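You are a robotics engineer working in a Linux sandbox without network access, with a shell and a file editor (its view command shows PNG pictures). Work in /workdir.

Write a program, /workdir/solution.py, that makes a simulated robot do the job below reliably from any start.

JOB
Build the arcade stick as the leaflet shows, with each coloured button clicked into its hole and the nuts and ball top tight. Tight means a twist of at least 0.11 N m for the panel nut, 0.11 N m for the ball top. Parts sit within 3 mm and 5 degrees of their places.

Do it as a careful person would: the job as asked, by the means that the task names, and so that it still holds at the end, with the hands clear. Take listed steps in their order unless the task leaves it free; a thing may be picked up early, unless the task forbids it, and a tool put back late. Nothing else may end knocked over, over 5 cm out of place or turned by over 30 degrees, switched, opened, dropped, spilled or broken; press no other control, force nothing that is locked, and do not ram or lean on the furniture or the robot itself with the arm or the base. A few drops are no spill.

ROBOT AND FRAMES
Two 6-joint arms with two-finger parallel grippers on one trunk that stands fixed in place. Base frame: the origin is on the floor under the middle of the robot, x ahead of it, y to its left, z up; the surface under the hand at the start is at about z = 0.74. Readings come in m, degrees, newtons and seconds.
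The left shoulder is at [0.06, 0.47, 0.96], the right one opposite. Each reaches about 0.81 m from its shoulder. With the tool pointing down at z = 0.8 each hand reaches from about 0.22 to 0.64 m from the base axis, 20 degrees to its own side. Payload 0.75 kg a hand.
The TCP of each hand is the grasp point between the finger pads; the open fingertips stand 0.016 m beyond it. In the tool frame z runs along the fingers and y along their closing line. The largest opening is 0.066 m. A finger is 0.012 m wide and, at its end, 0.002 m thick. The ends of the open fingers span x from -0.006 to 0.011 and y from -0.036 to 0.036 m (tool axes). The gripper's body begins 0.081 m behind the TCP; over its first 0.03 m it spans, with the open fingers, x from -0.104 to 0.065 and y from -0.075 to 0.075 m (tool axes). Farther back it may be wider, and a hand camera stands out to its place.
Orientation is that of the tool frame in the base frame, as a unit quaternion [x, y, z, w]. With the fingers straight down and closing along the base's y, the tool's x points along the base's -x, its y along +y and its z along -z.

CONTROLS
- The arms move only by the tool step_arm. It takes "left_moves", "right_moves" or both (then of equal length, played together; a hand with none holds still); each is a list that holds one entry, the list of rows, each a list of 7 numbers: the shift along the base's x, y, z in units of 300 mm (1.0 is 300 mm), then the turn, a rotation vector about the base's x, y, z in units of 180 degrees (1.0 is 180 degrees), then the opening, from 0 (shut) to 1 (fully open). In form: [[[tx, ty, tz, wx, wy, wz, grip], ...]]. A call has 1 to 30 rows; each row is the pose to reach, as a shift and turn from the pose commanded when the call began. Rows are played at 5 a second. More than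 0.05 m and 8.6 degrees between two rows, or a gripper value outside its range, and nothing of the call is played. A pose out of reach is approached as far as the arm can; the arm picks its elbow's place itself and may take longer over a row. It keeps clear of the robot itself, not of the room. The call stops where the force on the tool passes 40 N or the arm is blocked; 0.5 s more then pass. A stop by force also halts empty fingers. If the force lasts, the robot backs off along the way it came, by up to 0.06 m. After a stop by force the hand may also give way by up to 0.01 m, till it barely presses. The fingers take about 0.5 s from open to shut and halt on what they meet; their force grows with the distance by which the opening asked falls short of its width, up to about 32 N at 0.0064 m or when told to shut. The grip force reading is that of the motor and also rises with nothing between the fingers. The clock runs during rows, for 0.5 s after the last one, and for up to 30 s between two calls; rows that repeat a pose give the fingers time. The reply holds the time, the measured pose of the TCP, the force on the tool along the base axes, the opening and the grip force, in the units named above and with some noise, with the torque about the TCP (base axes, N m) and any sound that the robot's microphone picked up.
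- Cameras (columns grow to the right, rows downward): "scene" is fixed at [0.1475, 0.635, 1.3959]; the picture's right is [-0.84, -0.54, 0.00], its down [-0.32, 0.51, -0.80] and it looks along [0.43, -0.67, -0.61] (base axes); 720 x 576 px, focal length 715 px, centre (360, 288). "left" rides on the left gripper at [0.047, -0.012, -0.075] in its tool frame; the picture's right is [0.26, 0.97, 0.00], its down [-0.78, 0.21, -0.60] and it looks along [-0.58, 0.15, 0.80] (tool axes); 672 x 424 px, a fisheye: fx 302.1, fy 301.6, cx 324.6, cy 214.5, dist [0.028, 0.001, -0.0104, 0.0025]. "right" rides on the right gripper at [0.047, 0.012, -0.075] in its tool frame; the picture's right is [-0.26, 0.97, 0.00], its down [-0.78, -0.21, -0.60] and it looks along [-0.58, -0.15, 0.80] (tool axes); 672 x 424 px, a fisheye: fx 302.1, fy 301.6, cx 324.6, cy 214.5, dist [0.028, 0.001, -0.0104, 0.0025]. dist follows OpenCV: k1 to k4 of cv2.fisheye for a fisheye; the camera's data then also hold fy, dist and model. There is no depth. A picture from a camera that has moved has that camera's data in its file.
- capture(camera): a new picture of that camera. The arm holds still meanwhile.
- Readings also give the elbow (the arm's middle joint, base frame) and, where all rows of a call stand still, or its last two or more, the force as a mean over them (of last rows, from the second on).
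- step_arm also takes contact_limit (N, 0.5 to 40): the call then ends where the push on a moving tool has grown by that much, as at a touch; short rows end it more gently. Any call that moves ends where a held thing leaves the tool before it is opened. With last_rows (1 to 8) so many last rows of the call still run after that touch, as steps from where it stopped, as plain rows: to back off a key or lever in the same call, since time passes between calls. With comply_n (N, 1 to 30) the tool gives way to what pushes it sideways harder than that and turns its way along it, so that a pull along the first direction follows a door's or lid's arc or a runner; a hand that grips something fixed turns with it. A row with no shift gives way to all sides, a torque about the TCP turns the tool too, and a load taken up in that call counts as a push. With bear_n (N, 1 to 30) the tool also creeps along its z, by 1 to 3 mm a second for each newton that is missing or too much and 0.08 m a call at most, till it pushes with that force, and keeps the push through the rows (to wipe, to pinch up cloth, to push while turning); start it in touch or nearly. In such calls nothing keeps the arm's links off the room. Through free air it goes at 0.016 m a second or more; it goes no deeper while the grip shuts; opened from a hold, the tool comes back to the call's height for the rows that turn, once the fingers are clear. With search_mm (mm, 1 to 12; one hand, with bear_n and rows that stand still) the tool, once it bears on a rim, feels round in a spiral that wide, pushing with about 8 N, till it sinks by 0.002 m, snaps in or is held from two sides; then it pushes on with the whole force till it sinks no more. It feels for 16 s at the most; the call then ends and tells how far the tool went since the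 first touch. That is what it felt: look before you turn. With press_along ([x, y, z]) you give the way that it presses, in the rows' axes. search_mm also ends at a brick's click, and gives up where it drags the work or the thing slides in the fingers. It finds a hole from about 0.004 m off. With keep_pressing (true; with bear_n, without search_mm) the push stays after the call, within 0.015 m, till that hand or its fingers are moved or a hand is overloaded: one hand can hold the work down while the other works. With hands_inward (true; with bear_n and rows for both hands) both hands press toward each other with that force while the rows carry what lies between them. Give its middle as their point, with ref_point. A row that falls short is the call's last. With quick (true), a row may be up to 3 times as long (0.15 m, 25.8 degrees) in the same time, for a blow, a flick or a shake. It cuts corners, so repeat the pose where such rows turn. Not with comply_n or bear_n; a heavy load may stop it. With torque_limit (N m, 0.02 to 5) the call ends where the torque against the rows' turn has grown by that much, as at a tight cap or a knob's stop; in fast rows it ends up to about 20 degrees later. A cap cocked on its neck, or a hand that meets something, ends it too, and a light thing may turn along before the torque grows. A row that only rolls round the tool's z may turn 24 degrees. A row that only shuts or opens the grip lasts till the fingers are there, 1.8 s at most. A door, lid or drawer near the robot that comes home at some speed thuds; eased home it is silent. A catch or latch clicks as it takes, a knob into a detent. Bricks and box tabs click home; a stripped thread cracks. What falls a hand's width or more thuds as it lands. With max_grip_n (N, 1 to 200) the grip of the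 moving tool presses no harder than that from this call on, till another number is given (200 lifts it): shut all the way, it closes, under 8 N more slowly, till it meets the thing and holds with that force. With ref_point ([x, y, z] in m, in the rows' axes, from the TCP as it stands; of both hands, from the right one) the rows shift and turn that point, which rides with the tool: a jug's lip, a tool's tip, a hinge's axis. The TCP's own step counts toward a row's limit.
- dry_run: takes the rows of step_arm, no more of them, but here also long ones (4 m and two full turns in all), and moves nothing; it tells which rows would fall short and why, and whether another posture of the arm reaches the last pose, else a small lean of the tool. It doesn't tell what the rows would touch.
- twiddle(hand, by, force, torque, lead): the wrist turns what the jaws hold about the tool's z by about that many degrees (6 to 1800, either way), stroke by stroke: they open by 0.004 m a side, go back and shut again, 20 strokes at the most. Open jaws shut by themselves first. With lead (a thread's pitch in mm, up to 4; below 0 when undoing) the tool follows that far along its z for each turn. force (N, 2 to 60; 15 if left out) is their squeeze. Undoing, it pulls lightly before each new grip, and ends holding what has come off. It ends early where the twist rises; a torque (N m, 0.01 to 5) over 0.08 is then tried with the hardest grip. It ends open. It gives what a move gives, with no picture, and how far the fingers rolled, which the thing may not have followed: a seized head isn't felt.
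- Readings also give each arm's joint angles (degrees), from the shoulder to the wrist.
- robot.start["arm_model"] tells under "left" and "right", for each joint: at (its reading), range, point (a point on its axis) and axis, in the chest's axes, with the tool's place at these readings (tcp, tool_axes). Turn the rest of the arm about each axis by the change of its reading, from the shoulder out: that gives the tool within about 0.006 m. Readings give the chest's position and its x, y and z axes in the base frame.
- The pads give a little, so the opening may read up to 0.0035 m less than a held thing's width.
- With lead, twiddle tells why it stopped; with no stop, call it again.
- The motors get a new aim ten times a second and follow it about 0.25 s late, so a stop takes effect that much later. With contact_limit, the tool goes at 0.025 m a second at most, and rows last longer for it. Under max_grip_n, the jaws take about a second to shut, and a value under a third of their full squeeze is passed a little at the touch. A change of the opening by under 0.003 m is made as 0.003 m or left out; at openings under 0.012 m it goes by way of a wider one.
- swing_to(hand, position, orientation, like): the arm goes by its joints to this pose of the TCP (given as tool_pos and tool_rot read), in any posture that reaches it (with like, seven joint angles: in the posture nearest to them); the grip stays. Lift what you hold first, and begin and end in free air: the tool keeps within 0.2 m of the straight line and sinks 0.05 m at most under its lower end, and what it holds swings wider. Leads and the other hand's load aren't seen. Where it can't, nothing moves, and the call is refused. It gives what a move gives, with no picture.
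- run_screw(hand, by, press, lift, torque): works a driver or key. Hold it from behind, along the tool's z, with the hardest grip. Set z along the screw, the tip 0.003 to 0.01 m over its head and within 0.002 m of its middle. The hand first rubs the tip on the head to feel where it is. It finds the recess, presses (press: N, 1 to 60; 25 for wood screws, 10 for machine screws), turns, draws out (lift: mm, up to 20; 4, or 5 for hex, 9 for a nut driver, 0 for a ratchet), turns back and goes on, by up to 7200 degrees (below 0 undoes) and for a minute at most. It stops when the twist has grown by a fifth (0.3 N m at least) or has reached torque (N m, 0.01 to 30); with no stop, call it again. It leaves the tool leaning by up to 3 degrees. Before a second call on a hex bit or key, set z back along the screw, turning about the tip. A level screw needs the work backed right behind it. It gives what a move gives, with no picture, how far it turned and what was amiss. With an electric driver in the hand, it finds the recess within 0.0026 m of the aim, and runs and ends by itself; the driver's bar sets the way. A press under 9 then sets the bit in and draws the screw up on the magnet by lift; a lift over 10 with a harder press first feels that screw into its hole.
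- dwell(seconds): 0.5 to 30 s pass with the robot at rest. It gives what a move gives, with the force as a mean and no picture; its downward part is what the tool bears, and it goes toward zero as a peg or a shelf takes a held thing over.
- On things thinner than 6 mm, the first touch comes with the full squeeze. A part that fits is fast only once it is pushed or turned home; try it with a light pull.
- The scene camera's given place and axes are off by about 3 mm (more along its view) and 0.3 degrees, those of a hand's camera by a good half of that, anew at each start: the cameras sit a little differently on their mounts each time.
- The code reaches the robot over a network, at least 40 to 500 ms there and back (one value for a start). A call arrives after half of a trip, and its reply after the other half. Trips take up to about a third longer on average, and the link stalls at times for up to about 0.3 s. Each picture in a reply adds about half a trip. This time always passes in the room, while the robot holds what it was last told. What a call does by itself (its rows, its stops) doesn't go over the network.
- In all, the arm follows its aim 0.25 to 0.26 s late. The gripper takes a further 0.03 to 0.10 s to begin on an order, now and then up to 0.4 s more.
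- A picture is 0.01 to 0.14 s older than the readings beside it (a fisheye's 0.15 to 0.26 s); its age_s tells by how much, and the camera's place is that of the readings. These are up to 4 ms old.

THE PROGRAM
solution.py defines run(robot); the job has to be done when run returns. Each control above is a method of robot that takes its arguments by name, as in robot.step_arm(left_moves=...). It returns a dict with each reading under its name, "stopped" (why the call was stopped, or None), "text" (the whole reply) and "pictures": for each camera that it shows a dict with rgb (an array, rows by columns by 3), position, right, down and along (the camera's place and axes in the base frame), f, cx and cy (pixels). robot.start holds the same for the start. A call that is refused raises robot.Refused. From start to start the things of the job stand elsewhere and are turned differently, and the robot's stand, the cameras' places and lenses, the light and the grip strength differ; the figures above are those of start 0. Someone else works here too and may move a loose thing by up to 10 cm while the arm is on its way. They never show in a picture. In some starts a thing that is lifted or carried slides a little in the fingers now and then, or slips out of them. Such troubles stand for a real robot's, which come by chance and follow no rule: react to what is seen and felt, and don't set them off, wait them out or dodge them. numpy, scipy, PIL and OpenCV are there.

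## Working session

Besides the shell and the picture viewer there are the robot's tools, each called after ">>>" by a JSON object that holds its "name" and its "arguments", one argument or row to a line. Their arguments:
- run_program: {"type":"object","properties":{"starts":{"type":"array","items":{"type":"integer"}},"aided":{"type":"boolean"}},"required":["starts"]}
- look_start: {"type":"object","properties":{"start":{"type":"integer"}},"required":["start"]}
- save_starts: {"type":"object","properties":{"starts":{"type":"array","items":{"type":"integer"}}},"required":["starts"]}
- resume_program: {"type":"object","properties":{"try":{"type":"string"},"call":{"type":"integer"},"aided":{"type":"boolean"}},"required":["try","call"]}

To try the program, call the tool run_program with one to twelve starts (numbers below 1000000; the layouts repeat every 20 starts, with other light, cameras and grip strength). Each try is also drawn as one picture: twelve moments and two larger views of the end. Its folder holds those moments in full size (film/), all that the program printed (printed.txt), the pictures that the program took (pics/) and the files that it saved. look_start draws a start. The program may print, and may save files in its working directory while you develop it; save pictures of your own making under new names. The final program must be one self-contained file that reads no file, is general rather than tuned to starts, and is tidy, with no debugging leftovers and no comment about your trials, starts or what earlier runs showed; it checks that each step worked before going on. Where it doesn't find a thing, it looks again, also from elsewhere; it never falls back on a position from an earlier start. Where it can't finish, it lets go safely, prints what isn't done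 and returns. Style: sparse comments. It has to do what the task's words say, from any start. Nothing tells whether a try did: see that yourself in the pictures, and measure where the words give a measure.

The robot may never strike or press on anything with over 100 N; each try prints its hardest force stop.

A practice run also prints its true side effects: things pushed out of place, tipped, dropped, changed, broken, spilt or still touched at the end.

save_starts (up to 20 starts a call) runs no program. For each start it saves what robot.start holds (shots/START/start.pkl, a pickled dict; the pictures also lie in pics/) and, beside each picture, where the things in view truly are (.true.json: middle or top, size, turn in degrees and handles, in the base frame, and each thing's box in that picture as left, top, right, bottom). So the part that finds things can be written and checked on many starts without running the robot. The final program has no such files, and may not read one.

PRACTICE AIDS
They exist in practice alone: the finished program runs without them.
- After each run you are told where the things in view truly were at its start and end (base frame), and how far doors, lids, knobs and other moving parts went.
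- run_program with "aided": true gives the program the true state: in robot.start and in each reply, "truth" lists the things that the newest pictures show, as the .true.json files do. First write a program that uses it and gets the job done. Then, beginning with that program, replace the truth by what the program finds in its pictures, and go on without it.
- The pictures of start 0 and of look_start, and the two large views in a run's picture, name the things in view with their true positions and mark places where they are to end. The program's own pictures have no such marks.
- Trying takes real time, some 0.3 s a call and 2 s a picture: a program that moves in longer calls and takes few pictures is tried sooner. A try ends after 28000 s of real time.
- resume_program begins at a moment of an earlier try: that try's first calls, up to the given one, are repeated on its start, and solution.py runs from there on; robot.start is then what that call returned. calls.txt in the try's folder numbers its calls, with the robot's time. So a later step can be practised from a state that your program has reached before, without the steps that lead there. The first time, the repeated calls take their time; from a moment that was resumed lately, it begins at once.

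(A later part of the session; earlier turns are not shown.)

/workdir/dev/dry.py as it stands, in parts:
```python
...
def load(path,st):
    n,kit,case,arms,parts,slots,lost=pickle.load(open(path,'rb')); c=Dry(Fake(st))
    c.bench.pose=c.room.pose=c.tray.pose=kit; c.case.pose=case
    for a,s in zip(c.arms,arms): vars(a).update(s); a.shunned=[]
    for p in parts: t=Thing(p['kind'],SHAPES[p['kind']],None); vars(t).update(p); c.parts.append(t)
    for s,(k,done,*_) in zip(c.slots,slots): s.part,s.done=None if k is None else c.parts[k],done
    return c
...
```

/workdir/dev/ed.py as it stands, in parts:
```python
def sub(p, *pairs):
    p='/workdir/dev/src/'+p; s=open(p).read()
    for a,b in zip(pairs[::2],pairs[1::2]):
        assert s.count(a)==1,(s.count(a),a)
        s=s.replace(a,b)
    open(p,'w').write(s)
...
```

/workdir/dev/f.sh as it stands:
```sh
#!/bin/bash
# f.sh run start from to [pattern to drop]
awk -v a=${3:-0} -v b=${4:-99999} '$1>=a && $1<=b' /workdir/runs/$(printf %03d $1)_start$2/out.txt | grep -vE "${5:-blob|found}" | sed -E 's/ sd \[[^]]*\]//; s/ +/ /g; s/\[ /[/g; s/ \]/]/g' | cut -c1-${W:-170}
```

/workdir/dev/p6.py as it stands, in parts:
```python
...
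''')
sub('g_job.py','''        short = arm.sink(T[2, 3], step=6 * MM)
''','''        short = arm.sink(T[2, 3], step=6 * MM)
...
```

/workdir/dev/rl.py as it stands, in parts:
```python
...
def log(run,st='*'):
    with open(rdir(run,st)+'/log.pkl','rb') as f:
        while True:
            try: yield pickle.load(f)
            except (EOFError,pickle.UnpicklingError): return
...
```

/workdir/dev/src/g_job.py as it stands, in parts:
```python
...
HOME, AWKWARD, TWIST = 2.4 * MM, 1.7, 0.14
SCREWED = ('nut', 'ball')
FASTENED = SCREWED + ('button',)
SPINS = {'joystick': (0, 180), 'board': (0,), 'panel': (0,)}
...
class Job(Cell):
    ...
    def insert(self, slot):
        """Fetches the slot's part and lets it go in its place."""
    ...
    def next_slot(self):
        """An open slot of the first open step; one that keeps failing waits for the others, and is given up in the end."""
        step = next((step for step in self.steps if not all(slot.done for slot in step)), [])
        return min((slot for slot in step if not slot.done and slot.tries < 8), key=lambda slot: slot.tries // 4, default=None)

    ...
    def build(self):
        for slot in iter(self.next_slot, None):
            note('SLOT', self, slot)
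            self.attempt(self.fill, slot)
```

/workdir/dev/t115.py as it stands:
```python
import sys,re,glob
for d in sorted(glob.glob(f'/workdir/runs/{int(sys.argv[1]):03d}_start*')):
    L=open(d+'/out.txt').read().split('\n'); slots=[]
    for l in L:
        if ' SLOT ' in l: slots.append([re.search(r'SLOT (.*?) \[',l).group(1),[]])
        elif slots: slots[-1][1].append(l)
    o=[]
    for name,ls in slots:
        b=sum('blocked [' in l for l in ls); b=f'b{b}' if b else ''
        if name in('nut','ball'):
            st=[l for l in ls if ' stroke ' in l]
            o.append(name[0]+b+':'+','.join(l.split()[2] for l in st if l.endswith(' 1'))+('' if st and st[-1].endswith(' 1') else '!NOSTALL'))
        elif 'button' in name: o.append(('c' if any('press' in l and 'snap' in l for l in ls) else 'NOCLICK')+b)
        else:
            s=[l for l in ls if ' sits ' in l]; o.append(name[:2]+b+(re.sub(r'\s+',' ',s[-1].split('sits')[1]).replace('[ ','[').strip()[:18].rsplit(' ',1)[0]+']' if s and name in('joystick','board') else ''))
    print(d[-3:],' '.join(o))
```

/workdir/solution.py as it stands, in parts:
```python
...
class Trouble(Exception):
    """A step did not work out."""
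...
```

```bash
cd /workdir/dev; for s in 204 1049; do tail -1 ../runs/057_start$s/out.txt; ls -l --time-style=full-iso ../runs/057_start$s/{solution.py,out.txt,film.png} | cut -c30-; grep -n "TROUBLE" ../runs/057_start$s/out.txt | cut -c1-150; done; python3 t115.py 57 | cut -c1-200; ls -ld --time-style=full-iso ../runs/055_start*/film.png | cut -c30- ; grep found ../runs/057_start204/out.txt | cut -c1-110 | head -30
```

```text
1767 END [] clock 4893.7 real 2812 cpu 234
460 1970-01-01 00:00:00.000000000 +0000 ../runs/057_start204/film.png
517 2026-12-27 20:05:08.108288932 +0000 ../runs/057_start204/out.txt
205 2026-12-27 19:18:15.227156747 +0000 ../runs/057_start204/solution.py
630:567 TROUBLE the nut cannot be set down the way it is held
1172:1240 TROUBLE the fingers missed the yellow button
1386 END [] clock 3829.7 real 2286 cpu 118
763 1970-01-01 00:00:00.000000000 +0000 ../runs/057_start1049/film.png
499 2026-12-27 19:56:22.300263795 +0000 ../runs/057_start1049/out.txt
205 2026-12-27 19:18:15.412405053 +0000 ../runs/057_start1049/solution.py
234:223 TROUBLE the left hand does not reach that far
049 jo[0.64 0.23 0.48] bo[0.13 -0.11 0.35] pa pa n:5.85,0.01 n:5.81,0.00 n:5.79,0.01 n:5.85,0.00 c c c c c cb4 c c sl wa b:5.81,0.03
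204 jo[1.12 -0.28 0.12] bo[0.18 0.25 -0.16] pa n:6.14,0.07 n:!NOSTALL n:5.83,0.01 n:5.86,0.04 n:5.93,0.04 c c c c c NOCLICK c c c slb4 wab1 b:5.76,0.01
476 1970-01-01 00:00:00.000000000 +0000 ../runs/055_start200/film.png
025 1970-01-01 00:00:00.000000000 +0000 ../runs/055_start201/film.png
916 1970-01-01 00:00:00.000000000 +0000 ../runs/055_start202/film.png
111 1970-01-01 00:00:00.000000000 +0000 ../runs/055_start203/film.png
013 1970-01-01 00:00:00.000000000 +0000 ../runs/055_start204/film.png
103 1970-01-01 00:00:00.000000000 +0000 ../runs/055_start205/film.png
621 1970-01-01 00:00:00.000000000 +0000 ../runs/055_start206/film.png
916 1970-01-01 00:00:00.000000000 +0000 ../runs/055_start207/film.png
043 1970-01-01 00:00:00.000000000 +0000 ../runs/055_start208/film.png
745 1970-01-01 00:00:00.000000000 +0000 ../runs/055_start209/film.png
191 1970-01-01 00:00:00.000000000 +0000 ../runs/055_start210/film.png
423 1970-01-01 00:00:00.000000000 +0000 ../runs/055_start211/film.png
115 found board [-148.8   89.9  765.3] t0 s0.67
115 found panel [-33.9 237.3 765.3] t0 s0.80
115 found washer [-167.2 -165.2  761.1] t0 s0.72
115 found ball [-153.  -368.1  753.4] t0 s0.64
115 found red button [ -39.8 -236.5  764.9] t0 s0.59
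115 found red button [  11.1 -289.7  766.2] t0 s0.60
115 found yellow button [  11.  -182.4  768.1] t0 s0.69
115 found sleeve [-142.3 -105.2  767.3] t0 s0.56
115 found blue button [  63.1 -182.6  765.1] t0 s0.55
126 found joystick [-239.4   94.9  788.4] t13 s0.64
139 found nut [-103.8 -200.1  754.8] t9 s0.57
139 found nut [-159.8 -300.2  754.6] t6 s0.58
139 found nut [ -93.2 -147.3  757.2] t0 s0.62
162 found yellow button [ -17.4 -367.1  756.6] t87 s0.42
162 found white button [-104.6 -260.1  764.5] t0 s0.57
162 found white button [  13.2 -367.3  756.1] t0 s0.63
162 found nut [-102.  -305.8  757.4] t0 s0.60
271 found blue button [  72.8 -387.4  754.2] t178 s0.45
699 found nut [-160.1 -299.8  755.8] t0 s0.61
1240 found yellow button [ -30.5 -367.9  755.4] t86 s0.49
1343 found blue button [-124.5 -275.8  764.9] t83 s0.50
```

```bash
cd /workdir/dev; W=150 ./f.sh 57 1049 200 262 "blob|found|sink" | head -50; echo; W=130 ./f.sh 57 204 545 575 "blob|sink" | head -30
```

```text
206 scene [0.36 0.08 -0.01 -0. 0.01 -0.17] 0.6632499830770009
206 PLAN panel [-34. 238.1 765.7] t0 s0.72 left cost 3.57 lean 35
210 look left [3.24 -0.19 833.3] innov [0.05 1.14 -0.39 -0.07 0.08 -0.28] n 316 sh 0.66 
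213 look left [-31.81 242.94 801.43] BAD
213 refit panel [-0.23 0.4 0.33 -0.38 0.14 -0.39] n 401 sh 0.77 -> [-34.28 238.49 764.52]
214 settle 0 [-0.47 -0.44 -0.51 0.39 -0.19 -0.02] [-0.43 -0.37 -0.48]
217 at pick err [0.12 0.19 -0.6 -0.35 0.27 0.13] -0.0005979877071160544
218 shut width 15.6 of 16.6 28.5
220 look left [-34.24 242.52 800.16] BAD
220 refit panel [0.76 0.84 -0.49 0.01 0.1 -0.14] n 241 sh 0.79 -> [-34.81 238.48 785.45]
223 look left [2.21 0.35 877.85] BAD
223 refit panel [-0. -0.36 -3.06 -3.96 -8.19 0.87] n 261 sh 0.68 -> [-1.36 0.16 858.85]
223 TROUBLE the left hand does not reach that far
226 look left [-32.65 244.07 801.36] BAD
226 refit panel [-0.01 0.13 -0.23 0.37 0.03 -0.04] n 264 sh 0.79 -> [-33.78 238.1 782.78]
227 settle 0 [0.57 0.3 0.69 -0.03 -0.23 0.06] [0.62 0.29 0.69]
233 look left [-33.37 242.35 818.81] BAD
233 refit panel [-0.44 0.18 0.98 -0.27 0.13 0.4] n 436 sh 0.75 -> [-35.45 238.17 764.48]
237 scene [0.35 0.05 -0.01 -0. 0.01 -0.17] 0.6615328700762033
237 SLOT panel [0. 0.] clock 555.3 real 273 cpu 43 mem 388
237 truth []
241 look left [-75.87 51.69 838.19] innov [-0.02 0.48 -0.11 -0.24 -0.08 0.02] n 586 sh 0.54 
242 settle 0 [-0.36 -0.59 0.26 -0.09 0.01 -0.1] [-0.36 -0.61 0.26]
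250 drawn [-16.25 12.54 0.] [-13.53 15.09 0.15] [10.8 -11.1 -9.7]
250 slid [-13.53 15.09 0. 0. 0. 0.] [-13.53 15.09 0. 0. 0. 0.]
257 scene [-0.18 -2.16 -0.01 0. 0.01 -1.02] 0.6548522147814014
257 slid [-0.18 -2.16 0. 0. 0. -1.02] [-13.71 12.93 0. 0. 0. -1.02]
257 PLAN panel [-35.4 238.2 766.] t0 s0.72 left cost 2.42 lean 30
261 look left [-10.18 10.65 834.3] innov [0.01 -1.09 -0.29 0.15 -0.16 0.] n 324 sh 0.73 
261 refit joystick [0.51 -0.61 0.25 0.18 0.27 0.23] n 228 sh 0.62 -> [-9.51 82.64 758.73]
261 sits [0.95 -0.25 0.73 -0.04 0.13 0.11]
261 refit board [0.44 -0.09 0.64 0.2 -0.6 -0.05] n 118 sh 0.67 -> [-61.73 -16.28 764.64]
261 sits [0.5 -0.07 0.64 0.2 -0.6 -0.05]

546 look right [-114.73 -84.92 869.23] innov [0.28 0.08 -0.43 -0.15 -0.26 -0.14] n 380 sh 0.55 
550 look right [-99.17 -84.44 872.3] innov [0.32 0.39 0.27 -0.04 0.01 0.05] n 95 sh 0.86 
553 look right [-88.72 -108.18 867.96] innov [0.45 0.38 -1.4 0.41 -0.04 0.22] n 519 sh 0.57 
553 refit nut [0.09 1.01 0.74 0.97 -1.45 -0.] n 121 sh 0.55 -> [-89.6 -82.86 804.05]
553 sits [0.23 1.11 1.05 0.97 -1.45 -0.]
556 scene [-0.42 -0.04 0.01 -0. 0. -0.12] 0.8185600073308934
556 SLOT nut [64. -104.] clock 1562.4 real 820 cpu 136 mem 461
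556 truth []
556 PLAN nut [-103.8 -200.1 754.8] t9 s0.57 right cost 0.66 lean 25
559 look right [-103.05 -200.6 796.28] innov [1. 0.42 -0.42 -0.11 0.06 0.45] n 315 sh 0.57 
559 refit nut [2.72 0.61 -0.05 0.52 0.63 -0.1] n 36 sh 0.50 -> [-101.09 -200.35 748.9]
560 settle 0 [1.45 -0.7 0.38 0.06 0.1 0.01] [1.43 -0.69 0.38]
561 settle 1 [-0.67 0.11 -0.26 -0.04 -0.37 -0.2] [-0.59 0.1 -0.26]
564 at pick err [1.03 -0.6 0.09 0.02 0.42 0.11] 9.046929802214443e-05
565 shut width 21.1 of 22.0 19.7
567 look right [-100.18 -200.04 793.51] innov [-2.36 -1.17 0.34 -0.37 0.04 -0.54] n 281 sh 0.60 
567 refit nut [0.58 -0.45 4.06 11.65 0.17 -0.22] n 23 sh 0.83 -> [-102.28 -199.72 775.9]
567 TROUBLE the nut cannot be set down the way it is held
570 look right [-169.77 -19.63 785.23] innov [-0.54 -1.28 0.87 0.04 -0.11 -0.19] n 190 sh 0.81 
570 odd 45 46.231511190020804
570 refit nut [-0.11 -0.1 0.09 -0.97 0.37 0.08] n 27 sh 0.73 -> [-170.6 -20.24 768.32]
571 settle 0 [1.86 -1.11 -0.53 -0.06 -0.26 -0.03] [1.91 -1.13 -0.53]
572 settle 1 [-0.8 -0.71 -0.35 -0.33 0.04 -0.] [-0.81 -0.79 -0.35]
```

```bash
cd /workdir/dev; cat > /tmp/e.py <<'E'
from ed import *
sub('g_job.py',
"""SCREWED = ('nut', 'ball')
""","""# Seconds on the clock after which no further attempt is begun.
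PATIENCE = 10000
SCREWED = ('nut', 'ball')
""",
"""        for slot in iter(self.next_slot, None):
""","""        for slot in iter(self.next_slot, None):
            if max(arm.reply['clock'] for arm in self.arms) > PATIENCE:
                raise Trouble('the attempts have gone on too long')
""")
E
PYTHONPATH=. python3 /tmp/e.py; python3 final.py /workdir/solution.py; cp /workdir/solution.py final_v2.py; diff final_v1.py final_v2.py | cut -c1-160; cd /workdir; python3 - <<'E'
import pickle,solution
class R:
    start=pickle.load(open('/workdir/shots/204/start.pkl','rb'))
j=solution.Job(R()); print(max(a.reply['clock'] for a in j.arms), j.next_slot().name)
import sys; sys.path.insert(0,'dev')
from rl import log
seen={}
for t,n,kw in log(57,1049):
    if t=='call': seen[kw['name']]=seen.get(kw['name'],True) and 'clock' in kw['reply']
print(seen)
E
```

```text
undefined set()
2092 lines; longest 140 over 140: 0
103a104
>         self.burnt = cv2.erode((self.rgb.max(2) >= 252).astype(np.uint8), np.ones((3, 3), np.uint8))
141a143,146
>     def glare(self, uv, n):
>         """Whether the picture is burnt out on the one and on the other side of these edges."""
>         return self.sample(self.burnt, uv[:, None] + np.array([[-1.5], [1.5]]) * n[:, None]) > 0
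> 
377,378c382,384
<                 rows.append((np.c_[np.einsum('ij,ijk->ik', n, view.flow(P, pivot + x[:3])), np.kron(own, n)], off, w * W, W))
<             J, off, w, W = (np.concatenate(column) for column in zip(*rows))
---
>                 J = np.c_[np.einsum('ij,ijk->ik', n, view.flow(P, pivot + x[:3])), np.kron(own, n)]
>                 rows.append((J, off, w * W, W, view.glare(uv, n)))
>             J, off, w, W, glare = (np.concatenate(column) for column in zip(*rows))
385,386c391,394
<         self.d, self.info, self.count = x[:6], info[:6, :6], W.sum()
<         self.matched = (w * np.exp(-((off - J @ step) / 0.9) ** 2)).sum()
---
>         # Glare on one side shifts an edge; glare on both sides hides it.
>         hits = w * np.exp(-((off - J @ step) / (0.9 + 0.7 * glare.any(1))) ** 2)
>         self.d, self.info, self.matched = x[:6], info[:6, :6], hits.sum()
>         self.count = (W - 0.9 * glare.all(1) * (W - hits)).sum()
537c545,546
<         self.opening, self.held, self.grip, self.grasp, self.heard = OPEN, None, None, None, ''
---
>         self.opening, self.heard = OPEN, ''
>         self.held = self.grip = self.grasp = self.taken_at = None
1319a1329
>         self.fruitless = collections.Counter()
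1490c1500,1501
<         if part.share < least + 0.07 * plain or covered or any(overlap(part, p) for p in self.parts):
---
>         least += 0.07 * plain - 0.03 * min(self.fruitless[part.name], 3) * (checked and part.kind == 'button')
>         if part.share < least or covered or any(overlap(part, p) for p in self.parts):
1550a1562
>         self.fruitless.update(filter(self.lacks, NEEDED))
1559a1572,1573
> # Seconds on the clock after which no further attempt is begun.
> PATIENCE = 10000
1657c1671
<         arm.held, arm.grip, arm.grasp = part, grip, inv(arm.pose) @ part.pose
---
>         arm.held, arm.grip, arm.grasp, arm.taken_at = part, grip, inv(arm.pose) @ part.pose, arm.pose
1804c1818
<             if self.lacks(slot.name):
---
>             if self.lacks(slot.name) and self.fruitless[slot.name] < (2 if self.loose(slot) else 5):
2022c2036
<         """Sets down what the hand still holds, if need be where it is, and forgets what it has lost."""
---
>         """Sets down what the hand still holds, if need be where it was taken, and forgets what it has lost."""
2031c2045,2047
<                 arm.sink(TABLE, step=8 * MM)
---
>                 self.travel(arm, shifted(arm.taken_at, 0.04 * EZ))
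>             with contextlib.suppress(Trouble):
>                 arm.sink(TABLE, step=5 * MM)
2057a2074,2075
>             if max(arm.reply['clock'] for arm in self.arms) > PATIENCE:
>                 raise Trouble('the attempts have gone on too long')
0.0 joystick
{'swing_to': True, 'step_arm': True, 'capture': False}
```

>>> {"name": "run_program", "arguments": {
  "starts": [212,213,214,215,216,217,218,219,220,221,222,223]
}}

```text
start 212: the program ran to its end; ended at 4141 s after 1569 calls; force stops 0; side effects: none; picture: runs/058_start212/film.png
truly, at the start (base frame, m): encoder board middle [0.3, 0.03, 0.766], turned -90.0 degrees; joystick unit middle [0.226, -0.082, 0.79], turned 117.0 degrees; top panel middle [0.415, 0.178, 0.765], turned 0.0 degrees; shaft sleeve middle [0.322, -0.218, 0.768], turned -76.0 degrees; dust washer middle [0.283, -0.225, 0.761], turned -90.0 degrees; panel nut middle [0.3, -0.291, 0.756], turned -107.0 degrees; panel nut middle [0.421, -0.435, 0.746], turned -129.0 degrees; panel nut middle [0.364, -0.308, 0.756], turned -63.0 degrees; panel nut middle [0.34, -0.17, 0.756], turned 87.0 degrees; blue arcade button middle [0.513, -0.35, 0.765], turned -90.0 degrees; red arcade button middle [0.334, -0.421, 0.755], turned -41.0 degrees; yellow arcade button middle [0.288, -0.346, 0.765], turned -136.0 degrees; white arcade button middle [0.513, -0.296, 0.765], turned -90.0 degrees; white arcade button middle [0.409, -0.242, 0.765], turned -90.0 degrees; yellow arcade button middle [0.511, -0.209, 0.765], turned 81.0 degrees; blue arcade button middle [0.411, -0.384, 0.765], turned 16.0 degrees
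truly, at the end (base frame, m): top panel middle [0.446, -0.062, 0.801], turned -91.0 degrees; shaft sleeve middle [0.448, 0.009, 0.82], turned -31.0 degrees; dust washer middle [0.449, 0.009, 0.804], turned -29.0 degrees; panel nut middle [0.383, 0.043, 0.809], turned -179.0 degrees; panel nut middle [0.511, 0.042, 0.809], turned 15.0 degrees; panel nut middle [0.509, -0.166, 0.809], turned -12.0 degrees; panel nut middle [0.381, -0.165, 0.809], turned 119.0 degrees; blue arcade button middle [0.466, -0.049, 0.795], turned -21.0 degrees; red arcade button middle [0.433, -0.154, 0.795], turned -12.0 degrees; yellow arcade button middle [0.44, -0.082, 0.795], turned 173.0 degrees; white arcade button middle [0.428, -0.048, 0.795], turned -105.0 degrees; white arcade button middle [0.471, -0.155, 0.795], turned -72.0 degrees; yellow arcade button middle [0.478, -0.119, 0.795], turned 50.0 degrees; blue arcade button middle [0.44, -0.118, 0.795], turned 51.0 degrees; red arcade button middle [0.478, -0.083, 0.795], turned -51.0 degrees; ball top middle [0.448, 0.009, 0.855], turned -130.0 degrees
Setback: the nut got away while it was turned.
The arcade stick is built.

start 213: the program ran to its end; ended at 3960 s after 1426 calls; force stops 0; side effects: none; picture: runs/058_start213/film.png
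truly, at the start (base frame, m): encoder board middle [0.4, 0.08, 0.766], turned -90.0 degrees; joystick unit middle [0.315, -0.005, 0.784], turned 3.0 degrees; top panel middle [0.515, 0.228, 0.765], turned 0.0 degrees; shaft sleeve middle [0.499, -0.149, 0.768], turned -143.0 degrees; dust washer middle [0.383, -0.175, 0.761], turned -90.0 degrees; panel nut middle [0.428, -0.109, 0.756], turned 63.0 degrees; panel nut middle [0.457, -0.235, 0.756], turned 89.0 degrees; panel nut middle [0.617, -0.385, 0.746], turned 133.0 degrees; panel nut middle [0.417, -0.309, 0.756], turned -135.0 degrees; blue arcade button middle [0.613, -0.3, 0.765], turned -90.0 degrees; red arcade button middle [0.473, -0.361, 0.755], turned 165.0 degrees; yellow arcade button middle [0.532, -0.382, 0.755], turned -50.0 degrees; white arcade button middle [0.444, -0.161, 0.765], turned 94.0 degrees; white arcade button middle [0.509, -0.192, 0.765], turned -90.0 degrees; yellow arcade button middle [0.561, -0.192, 0.765], turned -90.0 degrees; blue arcade button middle [0.613, -0.192, 0.765], turned -90.0 degrees
truly, at the end (base frame, m): top panel middle [0.522, 0.008, 0.801], turned -92.0 degrees; shaft sleeve middle [0.525, 0.078, 0.82], turned 180.0 degrees; dust washer middle [0.525, 0.078, 0.804], turned -160.0 degrees; panel nut middle [0.454, -0.093, 0.809], turned 91.0 degrees; panel nut middle [0.582, -0.097, 0.809], turned 46.0 degrees; panel nut middle [0.46, 0.115, 0.809], turned -148.0 degrees; panel nut middle [0.588, 0.111, 0.809], turned -54.0 degrees; blue arcade button middle [0.514, -0.048, 0.795], turned -67.0 degrees; red arcade button middle [0.553, -0.013, 0.795], turned -91.0 degrees; yellow arcade button middle [0.515, -0.012, 0.795], turned -76.0 degrees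; white arcade button middle [0.504, 0.023, 0.795], turned 163.0 degrees; white arcade button middle [0.545, -0.085, 0.795], turned -122.0 degrees; yellow arcade button middle [0.552, -0.049, 0.795], turned -50.0 degrees; blue arcade button middle [0.542, 0.021, 0.795], turned -47.0 degrees; red arcade button middle [0.507, -0.084, 0.795], turned -76.0 degrees; ball top middle [0.525, 0.079, 0.855], turned 15.0 degrees
The arcade stick is built.

start 214: the program ran to its end; ended at 4207 s after 1483 calls; force stops 0; side effects: none; picture: runs/058_start214/film.png
truly, at the start (base frame, m): encoder board middle [0.35, 0.08, 0.766], turned -90.0 degrees; joystick unit middle [0.299, -0.022, 0.794], turned -79.0 degrees; top panel middle [0.465, 0.228, 0.765], turned 0.0 degrees; shaft sleeve middle [0.413, -0.171, 0.768], turned -123.0 degrees; dust washer middle [0.333, -0.175, 0.761], turned -90.0 degrees; panel nut middle [0.486, -0.393, 0.746], turned -69.0 degrees; panel nut middle [0.397, -0.209, 0.756], turned -90.0 degrees; panel nut middle [0.395, -0.299, 0.756], turned -49.0 degrees; panel nut middle [0.415, -0.38, 0.746], turned 126.0 degrees; blue arcade button middle [0.615, -0.365, 0.755], turned -128.0 degrees; red arcade button middle [0.459, -0.246, 0.765], turned -90.0 degrees; yellow arcade button middle [0.511, -0.246, 0.765], turned -90.0 degrees; white arcade button middle [0.563, -0.246, 0.765], turned -90.0 degrees; white arcade button middle [0.459, -0.192, 0.765], turned -90.0 degrees; yellow arcade button middle [0.341, -0.377, 0.755], turned -156.0 degrees; blue arcade button middle [0.355, -0.233, 0.765], turned -178.0 degrees
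truly, at the end (base frame, m): top panel middle [0.494, -0.013, 0.801], turned -89.0 degrees; shaft sleeve middle [0.495, 0.058, 0.82], turned -48.0 degrees; dust washer middle [0.495, 0.057, 0.804], turned -7.0 degrees; panel nut middle [0.557, 0.093, 0.809], turned 14.0 degrees; panel nut middle [0.431, -0.117, 0.809], turned -56.0 degrees; panel nut middle [0.559, -0.115, 0.809], turned -95.0 degrees; panel nut middle [0.429, 0.091, 0.809], turned 103.0 degrees; blue arcade button middle [0.489, -0.069, 0.795], turned -83.0 degrees; red arcade button middle [0.526, -0.032, 0.795], turned -115.0 degrees; yellow arcade button middle [0.527, -0.068, 0.795], turned -74.0 degrees; white arcade button middle [0.476, 0.001, 0.795], turned -80.0 degrees; white arcade button middle [0.521, -0.104, 0.795], turned -94.0 degrees; yellow arcade button middle [0.488, -0.033, 0.795], turned -6.0 degrees; red arcade button middle [0.483, -0.105, 0.795], turned -69.0 degrees; ball top middle [0.495, 0.058, 0.855], turned -37.0 degrees
The arcade stick is built.

start 215: the program ran to its end; ended at 3860 s after 1550 calls; force stops 0; side effects: none; picture: runs/058_start215/film.png
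truly, at the start (base frame, m): encoder board middle [0.35, 0.08, 0.766], turned -90.0 degrees; joystick unit middle [0.35, -0.032, 0.794], turned -90.0 degrees; top panel middle [0.465, 0.228, 0.765], turned 0.0 degrees; shaft sleeve middle [0.337, -0.11, 0.768], turned -90.0 degrees; dust washer middle [0.333, -0.175, 0.761], turned -90.0 degrees; panel nut middle [0.388, -0.1, 0.756], turned -101.0 degrees; panel nut middle [0.35, -0.324, 0.756], turned -22.0 degrees; panel nut middle [0.393, -0.179, 0.756], turned 132.0 degrees; panel nut middle [0.419, -0.319, 0.756], turned 179.0 degrees; blue arcade button middle [0.553, -0.362, 0.755], turned 78.0 degrees; red arcade button middle [0.459, -0.246, 0.765], turned -90.0 degrees; yellow arcade button middle [0.511, -0.246, 0.765], turned -90.0 degrees; white arcade button middle [0.563, -0.246, 0.765], turned -90.0 degrees; white arcade button middle [0.459, -0.192, 0.765], turned -90.0 degrees; yellow arcade button middle [0.354, -0.371, 0.755], turned 70.0 degrees; blue arcade button middle [0.496, -0.363, 0.755], turned -31.0 degrees
truly, at the end (base frame, m): top panel middle [0.493, -0.012, 0.801], turned -89.0 degrees; shaft sleeve middle [0.492, 0.058, 0.82], turned -73.0 degrees; dust washer middle [0.492, 0.058, 0.804], turned -165.0 degrees; panel nut middle [0.431, -0.117, 0.809], turned -63.0 degrees; panel nut middle [0.554, 0.094, 0.809], turned 46.0 degrees; panel nut middle [0.559, -0.114, 0.809], turned -139.0 degrees; panel nut middle [0.426, 0.091, 0.809], turned -46.0 degrees; blue arcade button middle [0.488, -0.068, 0.795], turned 113.0 degrees; red arcade button middle [0.526, -0.031, 0.795], turned -14.0 degrees; yellow arcade button middle [0.526, -0.067, 0.795], turned -27.0 degrees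; white arcade button middle [0.475, 0.001, 0.795], turned -88.0 degrees; white arcade button middle [0.521, -0.104, 0.795], turned -84.0 degrees; yellow arcade button middle [0.488, -0.032, 0.795], turned -153.0 degrees; blue arcade button middle [0.513, 0.002, 0.795], turned 76.0 degrees; red arcade button middle [0.483, -0.105, 0.795], turned -73.0 degrees; ball top middle [0.492, 0.059, 0.855], turned -129.0 degrees
The arcade stick is built.

start 216: the program ran to its end; ended at 4053 s after 1540 calls; force stops 0; side effects: none; picture: runs/058_start216/film.png
truly, at the start (base frame, m): encoder board middle [0.4, 0.08, 0.766], turned -90.0 degrees; joystick unit middle [0.422, -0.027, 0.794], turned 1.0 degrees; top panel middle [0.515, 0.228, 0.765], turned 0.0 degrees; shaft sleeve middle [0.419, -0.12, 0.768], turned 23.0 degrees; dust washer middle [0.383, -0.175, 0.761], turned -90.0 degrees; panel nut middle [0.49, -0.16, 0.756], turned 140.0 degrees; panel nut middle [0.425, -0.378, 0.746], turned 113.0 degrees; panel nut middle [0.599, -0.379, 0.746], turned 161.0 degrees; panel nut middle [0.384, -0.364, 0.746], turned 101.0 degrees; blue arcade button middle [0.528, -0.353, 0.756], turned 171.0 degrees; red arcade button middle [0.509, -0.246, 0.765], turned -90.0 degrees; yellow arcade button middle [0.561, -0.246, 0.765], turned -90.0 degrees; white arcade button middle [0.613, -0.246, 0.765], turned -90.0 degrees; white arcade button middle [0.47, -0.369, 0.755], turned 174.0 degrees; yellow arcade button middle [0.561, -0.192, 0.765], turned -90.0 degrees; blue arcade button middle [0.613, -0.192, 0.765], turned -90.0 degrees
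truly, at the end (base frame, m): top panel middle [0.518, 0.011, 0.801], turned -90.0 degrees; shaft sleeve middle [0.519, 0.082, 0.82], turned 55.0 degrees; dust washer middle [0.519, 0.081, 0.804], turned 0.0 degrees; panel nut middle [0.453, -0.093, 0.809], turned 100.0 degrees; panel nut middle [0.453, 0.115, 0.809], turned -143.0 degrees; panel nut middle [0.581, -0.092, 0.809], turned -124.0 degrees; panel nut middle [0.581, 0.116, 0.809], turned 148.0 degrees; blue arcade button middle [0.512, -0.045, 0.795], turned -115.0 degrees; red arcade button middle [0.55, -0.009, 0.795], turned -15.0 degrees; yellow arcade button middle [0.512, -0.009, 0.795], turned -20.0 degrees; white arcade button middle [0.544, -0.081, 0.795], turned -90.0 degrees; white arcade button middle [0.5, 0.025, 0.795], turned -77.0 degrees; yellow arcade button middle [0.55, -0.045, 0.795], turned -43.0 degrees; blue arcade button middle [0.538, 0.025, 0.795], turned -45.0 degrees; red arcade button middle [0.506, -0.081, 0.795], turned -65.0 degrees; ball top middle [0.519, 0.082, 0.855], turned 105.0 degrees
Setback: the fingers missed the board.
The arcade stick is built.

start 217: the program ran to its end; ended at 4036 s after 1414 calls; force stops 0; side effects: none; picture: runs/058_start217/film.png
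truly, at the start (base frame, m): encoder board middle [0.35, 0.08, 0.766], turned -90.0 degrees; joystick unit middle [0.224, -0.04, 0.762], turned -94.0 degrees; top panel middle [0.465, 0.228, 0.765], turned 0.0 degrees; shaft sleeve middle [0.328, -0.126, 0.768], turned 160.0 degrees; dust washer middle [0.333, -0.175, 0.761], turned -90.0 degrees; panel nut middle [0.354, -0.382, 0.746], turned -22.0 degrees; panel nut middle [0.405, -0.197, 0.756], turned -7.0 degrees; panel nut middle [0.41, -0.28, 0.756], turned -21.0 degrees; panel nut middle [0.35, -0.236, 0.756], turned -8.0 degrees; blue arcade button middle [0.563, -0.3, 0.765], turned -90.0 degrees; red arcade button middle [0.459, -0.246, 0.765], turned -90.0 degrees; yellow arcade button middle [0.483, -0.36, 0.755], turned -16.0 degrees; white arcade button middle [0.422, -0.373, 0.755], turned -103.0 degrees; white arcade button middle [0.459, -0.192, 0.765], turned -90.0 degrees; yellow arcade button middle [0.379, -0.116, 0.765], turned 20.0 degrees; blue arcade button middle [0.542, -0.374, 0.755], turned 43.0 degrees
truly, at the end (base frame, m): top panel middle [0.492, -0.012, 0.801], turned -90.0 degrees; shaft sleeve middle [0.494, 0.058, 0.82], turned -175.0 degrees; dust washer middle [0.494, 0.058, 0.804], turned 1.0 degrees; panel nut middle [0.556, 0.092, 0.809], turned 67.0 degrees; panel nut middle [0.429, -0.116, 0.809], turned 12.0 degrees; panel nut middle [0.557, -0.116, 0.809], turned -69.0 degrees; panel nut middle [0.428, 0.092, 0.809], turned -104.0 degrees; blue arcade button middle [0.512, 0.002, 0.795], turned -26.0 degrees; red arcade button middle [0.524, -0.032, 0.795], turned -135.0 degrees; yellow arcade button middle [0.486, -0.032, 0.795], turned -17.0 degrees; white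 arcade button middle [0.474, 0.002, 0.795], turned -142.0 degrees; white arcade button middle [0.518, -0.104, 0.795], turned -90.0 degrees; yellow arcade button middle [0.524, -0.068, 0.795], turned 20.0 degrees; blue arcade button middle [0.486, -0.068, 0.795], turned 78.0 degrees; red arcade button middle [0.48, -0.104, 0.795], turned -74.0 degrees; ball top middle [0.494, 0.058, 0.855], turned 157.0 degrees
Setback: the left hand did not get through: stopped in row 6 (left hand): the held thing left the tool; the commanded pose is now the measured one.
The arcade stick is built.

start 218: the program ran to its end; ended at 3788 s after 1475 calls; force stops 0; side effects: none; picture: runs/058_start218/film.png
truly, at the start (base frame, m): encoder board middle [0.35, 0.08, 0.766], turned -90.0 degrees; joystick unit middle [0.35, -0.032, 0.794], turned -90.0 degrees; top panel middle [0.465, 0.228, 0.765], turned 0.0 degrees; shaft sleeve middle [0.359, -0.102, 0.768], turned -56.0 degrees; dust washer middle [0.333, -0.175, 0.761], turned -90.0 degrees; panel nut middle [0.397, -0.156, 0.756], turned -90.0 degrees; panel nut middle [0.487, -0.384, 0.746], turned 16.0 degrees; panel nut middle [0.434, -0.375, 0.746], turned -8.0 degrees; panel nut middle [0.382, -0.258, 0.756], turned -177.0 degrees; blue arcade button middle [0.563, -0.3, 0.765], turned -90.0 degrees; red arcade button middle [0.426, -0.201, 0.765], turned 88.0 degrees; yellow arcade button middle [0.511, -0.246, 0.765], turned -90.0 degrees; white arcade button middle [0.513, -0.192, 0.767], turned 81.0 degrees; white arcade button middle [0.569, -0.393, 0.755], turned -36.0 degrees; yellow arcade button middle [0.393, -0.303, 0.765], turned 99.0 degrees; blue arcade button middle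 [0.563, -0.192, 0.765], turned -90.0 degrees
truly, at the end (base frame, m): top panel middle [0.491, -0.013, 0.801], turned -88.0 degrees; shaft sleeve middle [0.491, 0.057, 0.82], turned -46.0 degrees; dust washer middle [0.491, 0.057, 0.804], turned -6.0 degrees; panel nut middle [0.43, -0.118, 0.809], turned -58.0 degrees; panel nut middle [0.423, 0.09, 0.809], turned 13.0 degrees; panel nut middle [0.551, 0.094, 0.809], turned 77.0 degrees; panel nut middle [0.558, -0.114, 0.809], turned -92.0 degrees; blue arcade button middle [0.487, -0.069, 0.795], turned -24.0 degrees; red arcade button middle [0.524, -0.032, 0.795], turned 153.0 degrees; yellow arcade button middle [0.525, -0.068, 0.795], turned -67.0 degrees; white arcade button middle [0.473, 0.0, 0.795], turned 86.0 degrees; white arcade button middle [0.52, -0.104, 0.795], turned -10.0 degrees; yellow arcade button middle [0.486, -0.033, 0.795], turned -164.0 degrees; blue arcade button middle [0.511, 0.002, 0.795], turned -43.0 degrees; red arcade button middle [0.482, -0.105, 0.795], turned 110.0 degrees; ball top middle [0.49, 0.058, 0.855], turned 28.0 degrees
The arcade stick is built.

start 219: the program ran to its end; ended at 3779 s after 1541 calls; force stops 1, the hardest at 40 N; side effects: none; picture: runs/058_start219/film.png
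truly, at the start (base frame, m): encoder board middle [0.35, 0.08, 0.766], turned -90.0 degrees; joystick unit middle [0.305, -0.073, 0.794], turned 164.0 degrees; top panel middle [0.465, 0.228, 0.765], turned 0.0 degrees; shaft sleeve middle [0.363, -0.101, 0.768], turned -8.0 degrees; dust washer middle [0.333, -0.175, 0.761], turned -90.0 degrees; panel nut middle [0.401, -0.211, 0.756], turned -29.0 degrees; panel nut middle [0.563, -0.379, 0.746], turned -21.0 degrees; panel nut middle [0.336, -0.393, 0.746], turned 132.0 degrees; panel nut middle [0.395, -0.125, 0.756], turned 82.0 degrees; blue arcade button middle [0.563, -0.3, 0.765], turned -90.0 degrees; red arcade button middle [0.397, -0.265, 0.765], turned -65.0 degrees; yellow arcade button middle [0.511, -0.246, 0.765], turned -90.0 degrees; white arcade button middle [0.563, -0.246, 0.765], turned -90.0 degrees; white arcade button middle [0.35, -0.337, 0.765], turned -174.0 degrees; yellow arcade button middle [0.511, -0.192, 0.765], turned -90.0 degrees; blue arcade button middle [0.563, -0.192, 0.765], turned -90.0 degrees
truly, at the end (base frame, m): top panel middle [0.489, -0.012, 0.801], turned -90.0 degrees; shaft sleeve middle [0.492, 0.058, 0.82], turned 24.0 degrees; dust washer middle [0.491, 0.057, 0.804], turned -5.0 degrees; panel nut middle [0.552, -0.117, 0.809], turned -52.0 degrees; panel nut middle [0.426, 0.093, 0.809], turned 97.0 degrees; panel nut middle [0.554, 0.091, 0.809], turned -139.0 degrees; panel nut middle [0.424, -0.115, 0.809], turned 127.0 degrees; blue arcade button middle [0.483, -0.068, 0.795], turned -26.0 degrees; red arcade button middle [0.521, -0.033, 0.795], turned -124.0 degrees; yellow arcade button middle [0.483, -0.032, 0.795], turned -71.0 degrees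; white arcade button middle [0.514, -0.105, 0.795], turned -95.0 degrees; white arcade button middle [0.471, 0.002, 0.795], turned 135.0 degrees; yellow arcade button middle [0.521, -0.069, 0.795], turned -83.0 degrees; blue arcade button middle [0.509, 0.001, 0.795], turned -95.0 degrees; red arcade button middle [0.476, -0.104, 0.795], turned 91.0 degrees; ball top middle [0.492, 0.058, 0.855], turned -139.0 degrees
Setback: the fingers missed the joystick.
Setback: the right hand did not get through: stopped in row 3 (right hand): the force on the tool passed its limit at 40 N (the readings are from after the stop); the commanded pose is now the measured one.
The arcade stick is built.

start 220: the program ran to its end; ended at 4713 s after 1746 calls; force stops 0; side effects: none; picture: runs/058_start220/film.png
truly, at the start (base frame, m): encoder board middle [0.45, 0.08, 0.766], turned -90.0 degrees; joystick unit middle [0.371, -0.024, 0.789], turned 121.0 degrees; top panel middle [0.565, 0.228, 0.765], turned 0.0 degrees; shaft sleeve middle [0.662, -0.243, 0.768], turned -132.0 degrees; dust washer middle [0.433, -0.175, 0.761], turned -90.0 degrees; panel nut middle [0.444, -0.274, 0.756], turned 51.0 degrees; panel nut middle [0.499, -0.39, 0.746], turned -75.0 degrees; panel nut middle [0.505, -0.195, 0.756], turned 139.0 degrees; panel nut middle [0.494, -0.296, 0.756], turned 81.0 degrees; blue arcade button middle [0.663, -0.3, 0.765], turned -90.0 degrees; red arcade button middle [0.559, -0.246, 0.765], turned -90.0 degrees; yellow arcade button middle [0.427, -0.321, 0.765], turned 91.0 degrees; white arcade button middle [0.559, -0.192, 0.765], turned -56.0 degrees; white arcade button middle [0.452, -0.394, 0.755], turned -95.0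 degrees; yellow arcade button middle [0.611, -0.192, 0.765], turned -90.0 degrees; blue arcade button middle [0.672, -0.377, 0.755], turned -144.0 degrees
truly, at the end (base frame, m): encoder board middle [0.45, 0.08, 0.766], turned -90.0 degrees; joystick unit middle [0.574, 0.082, 0.801], turned 90.0 degrees; top panel middle [0.565, 0.228, 0.765], turned 0.0 degrees; shaft sleeve middle [0.662, -0.243, 0.768], turned -132.0 degrees; dust washer middle [0.433, -0.175, 0.761], turned -90.0 degrees; panel nut middle [0.444, -0.274, 0.756], turned 51.0 degrees; panel nut middle [0.499, -0.39, 0.746], turned -75.0 degrees; panel nut middle [0.505, -0.195, 0.756], turned 139.0 degrees; panel nut middle [0.494, -0.296, 0.756], turned 81.0 degrees; blue arcade button middle [0.663, -0.3, 0.765], turned -90.0 degrees; red arcade button middle [0.559, -0.246, 0.765], turned -90.0 degrees; yellow arcade button middle [0.427, -0.321, 0.765], turned 91.0 degrees; white arcade button middle [0.559, -0.191, 0.765], turned -56.0 degrees; white arcade button middle [0.452, -0.394, 0.755], turned -95.0 degrees; yellow arcade button middle [0.611, -0.192, 0.765], turned -90.0 degrees; blue arcade button middle [0.672, -0.377, 0.755], turned -144.0 degrees
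Setback: the board cannot be brought to its place.
Setback: the board cannot be brought to its place.
Setback: the board cannot be brought to its place.
Setback: the board cannot be brought to its place.
Setback: no board is in sight.
Setback: no board is in sight.
Setback: no board is in sight.
Setback: no board is in sight.
Not done: board, panel, nut, nut, nut, nut, blue button, red button, yellow button, white button, white button, yellow button, blue button, red button, sleeve, washer, ball

start 221: the program ran to its end; ended at 4242 s after 1604 calls; force stops 0; side effects: none; picture: runs/058_start221/film.png
truly, at the start (base frame, m): encoder board middle [0.4, 0.08, 0.766], turned -90.0 degrees; joystick unit middle [0.369, -0.037, 0.794], turned 10.0 degrees; top panel middle [0.515, 0.228, 0.765], turned 0.0 degrees; shaft sleeve middle [0.407, -0.323, 0.768], turned -37.0 degrees; dust washer middle [0.383, -0.175, 0.761], turned -90.0 degrees; panel nut middle [0.428, -0.168, 0.756], turned 21.0 degrees; panel nut middle [0.559, -0.377, 0.746], turned -47.0 degrees; panel nut middle [0.405, -0.39, 0.746], turned -38.0 degrees; panel nut middle [0.433, -0.216, 0.756], turned 8.0 degrees; blue arcade button middle [0.61, -0.357, 0.755], turned 94.0 degrees; red arcade button middle [0.461, -0.297, 0.765], turned -62.0 degrees; yellow arcade button middle [0.495, -0.379, 0.755], turned 1.0 degrees; white arcade button middle [0.613, -0.246, 0.765], turned -90.0 degrees; white arcade button middle [0.509, -0.192, 0.765], turned -90.0 degrees; yellow arcade button middle [0.561, -0.192, 0.765], turned -90.0 degrees; blue arcade button middle [0.613, -0.192, 0.765], turned -90.0 degrees
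truly, at the end (base frame, m): top panel middle [0.526, 0.004, 0.801], turned -90.0 degrees; shaft sleeve middle [0.527, 0.075, 0.82], turned 79.0 degrees; dust washer middle [0.526, 0.074, 0.804], turned -6.0 degrees; panel nut middle [0.462, -0.1, 0.809], turned 40.0 degrees; panel nut middle [0.461, 0.108, 0.809], turned 35.0 degrees; panel nut middle [0.589, 0.109, 0.809], turned 46.0 degrees; panel nut middle [0.59, -0.099, 0.809], turned -38.0 degrees; blue arcade button middle [0.52, -0.052, 0.795], turned 115.0 degrees; red arcade button middle [0.514, -0.088, 0.795], turned -41.0 degrees; yellow arcade button middle [0.52, -0.016, 0.795], turned -39.0 degrees; white arcade button middle [0.508, 0.018, 0.795], turned -90.0 degrees; white arcade button middle [0.552, -0.088, 0.795], turned -109.0 degrees; yellow arcade button middle [0.558, -0.052, 0.795], turned -99.0 degrees; blue arcade button middle [0.546, 0.018, 0.795], turned -45.0 degrees; red arcade button middle [0.558, -0.016, 0.795], turned -12.0 degrees; ball top middle [0.527, 0.075, 0.855], turned -40.0 degrees
The arcade stick is built.

start 222: the program ran to its end; ended at 3854 s after 1340 calls; force stops 0; side effects: none; picture: runs/058_start222/film.png
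truly, at the start (base frame, m): encoder board middle [0.35, 0.08, 0.766], turned -90.0 degrees; joystick unit middle [0.306, -0.05, 0.794], turned 67.0 degrees; top panel middle [0.465, 0.228, 0.765], turned 0.0 degrees; shaft sleeve middle [0.504, -0.152, 0.768], turned -178.0 degrees; dust washer middle [0.333, -0.175, 0.761], turned -90.0 degrees; panel nut middle [0.385, -0.175, 0.756], turned 0.0 degrees; panel nut middle [0.397, -0.241, 0.756], turned -33.0 degrees; panel nut middle [0.439, -0.336, 0.756], turned -9.0 degrees; panel nut middle [0.394, -0.303, 0.756], turned -156.0 degrees; blue arcade button middle [0.554, -0.368, 0.755], turned -128.0 degrees; red arcade button middle [0.497, -0.358, 0.755], turned -70.0 degrees; yellow arcade button middle [0.511, -0.246, 0.765], turned -90.0 degrees; white arcade button middle [0.563, -0.246, 0.765], turned -90.0 degrees; white arcade button middle [0.459, -0.192, 0.765], turned -90.0 degrees; yellow arcade button middle [0.511, -0.192, 0.765], turned -90.0 degrees; blue arcade button middle [0.563, -0.192, 0.765], turned -90.0 degrees
truly, at the end (base frame, m): top panel middle [0.492, -0.012, 0.801], turned -87.0 degrees; shaft sleeve middle [0.49, 0.059, 0.82], turned 147.0 degrees; dust washer middle [0.49, 0.059, 0.804], turned -4.0 degrees; panel nut middle [0.432, -0.118, 0.809], turned 27.0 degrees; panel nut middle [0.56, -0.112, 0.809], turned -91.0 degrees; panel nut middle [0.551, 0.096, 0.809], turned 33.0 degrees; panel nut middle [0.423, 0.09, 0.809], turned -30.0 degrees; blue arcade button middle [0.488, -0.068, 0.795], turned -95.0 degrees; red arcade button middle [0.525, -0.03, 0.795], turned -103.0 degrees; yellow arcade button middle [0.487, -0.032, 0.795], turned -63.0 degrees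; white arcade button middle [0.473, 0.001, 0.795], turned -87.0 degrees; white arcade button middle [0.522, -0.102, 0.795], turned -92.0 degrees; yellow arcade button middle [0.526, -0.066, 0.795], turned -87.0 degrees; blue arcade button middle [0.511, 0.003, 0.795], turned -43.0 degrees; red arcade button middle [0.484, -0.104, 0.795], turned -115.0 degrees; ball top middle [0.49, 0.059, 0.855], turned 82.0 degrees
The arcade stick is built.

start 223: the program ran to its end; ended at 3392 s after 1293 calls; force stops 0; side effects: none; picture: runs/058_start223/film.png
truly, at the start (base frame, m): encoder board middle [0.35, 0.08, 0.766], turned -90.0 degrees; joystick unit middle [0.269, -0.03, 0.789], turned -161.0 degrees; top panel middle [0.465, 0.228, 0.765], turned 0.0 degrees; shaft sleeve middle [0.363, -0.111, 0.768], turned 145.0 degrees; dust washer middle [0.333, -0.175, 0.761], turned -90.0 degrees; panel nut middle [0.426, -0.212, 0.756], turned -175.0 degrees; panel nut middle [0.397, -0.209, 0.756], turned -90.0 degrees; panel nut middle [0.341, -0.3, 0.756], turned -22.0 degrees; panel nut middle [0.383, -0.307, 0.756], turned -33.0 degrees; blue arcade button middle [0.487, -0.36, 0.755], turned 76.0 degrees; red arcade button middle [0.346, -0.371, 0.755], turned 8.0 degrees; yellow arcade button middle [0.511, -0.246, 0.765], turned -90.0 degrees; white arcade button middle [0.563, -0.246, 0.765], turned -90.0 degrees; white arcade button middle [0.332, -0.232, 0.765], turned -49.0 degrees; yellow arcade button middle [0.511, -0.192, 0.765], turned -90.0 degrees; blue arcade button middle [0.386, -0.254, 0.765], turned 4.0 degrees
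truly, at the end (base frame, m): top panel middle [0.492, -0.014, 0.801], turned -87.0 degrees; shaft sleeve middle [0.49, 0.056, 0.82], turned 167.0 degrees; dust washer middle [0.49, 0.057, 0.804], turned 3.0 degrees; panel nut middle [0.433, -0.121, 0.809], turned -108.0 degrees; panel nut middle [0.561, -0.114, 0.809], turned -134.0 degrees; panel nut middle [0.551, 0.094, 0.809], turned 51.0 degrees; panel nut middle [0.423, 0.087, 0.809], turned -70.0 degrees; blue arcade button middle [0.489, -0.071, 0.795], turned 119.0 degrees; red arcade button middle [0.484, -0.107, 0.795], turned -116.0 degrees; yellow arcade button middle [0.487, -0.035, 0.795], turned -42.0 degrees; white arcade button middle [0.522, -0.105, 0.795], turned -108.0 degrees; white arcade button middle [0.473, -0.001, 0.795], turned 39.0 degrees; yellow arcade button middle [0.527, -0.069, 0.795], turned -78.0 degrees; blue arcade button middle [0.511, 0.001, 0.795], turned 91.0 degrees; red arcade button middle [0.525, -0.033, 0.795], turned -12.0 degrees; ball top middle [0.49, 0.057, 0.855], turned -150.0 degrees
The arcade stick is built.
```

```bash
cd /workdir; cmp solution.py dev/final_v2.py && echo same; ls runs | tail -15; ls runs/058_start220; cat runs/058_start220/printed.txt | tail -40
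```

```text
same
055_start211
057_start1049
057_start204
058_start212
058_start213
058_start214
058_start215
058_start216
058_start217
058_start218
058_start219
058_start220
058_start221
058_start222
058_start223
calls.txt
film
film.png
pics
printed.txt
solution.py
Setback: the board cannot be brought to its place.
Setback: the board cannot be brought to its place.
Setback: the board cannot be brought to its place.
Setback: the board cannot be brought to its place.
Setback: no board is in sight.
Setback: no board is in sight.
Setback: no board is in sight.
Setback: no board is in sight.
Not done: board, panel, nut, nut, nut, nut, blue button, red button, yellow button, white button, white button, yellow button, blue button, red button, sleeve, washer, ball
```

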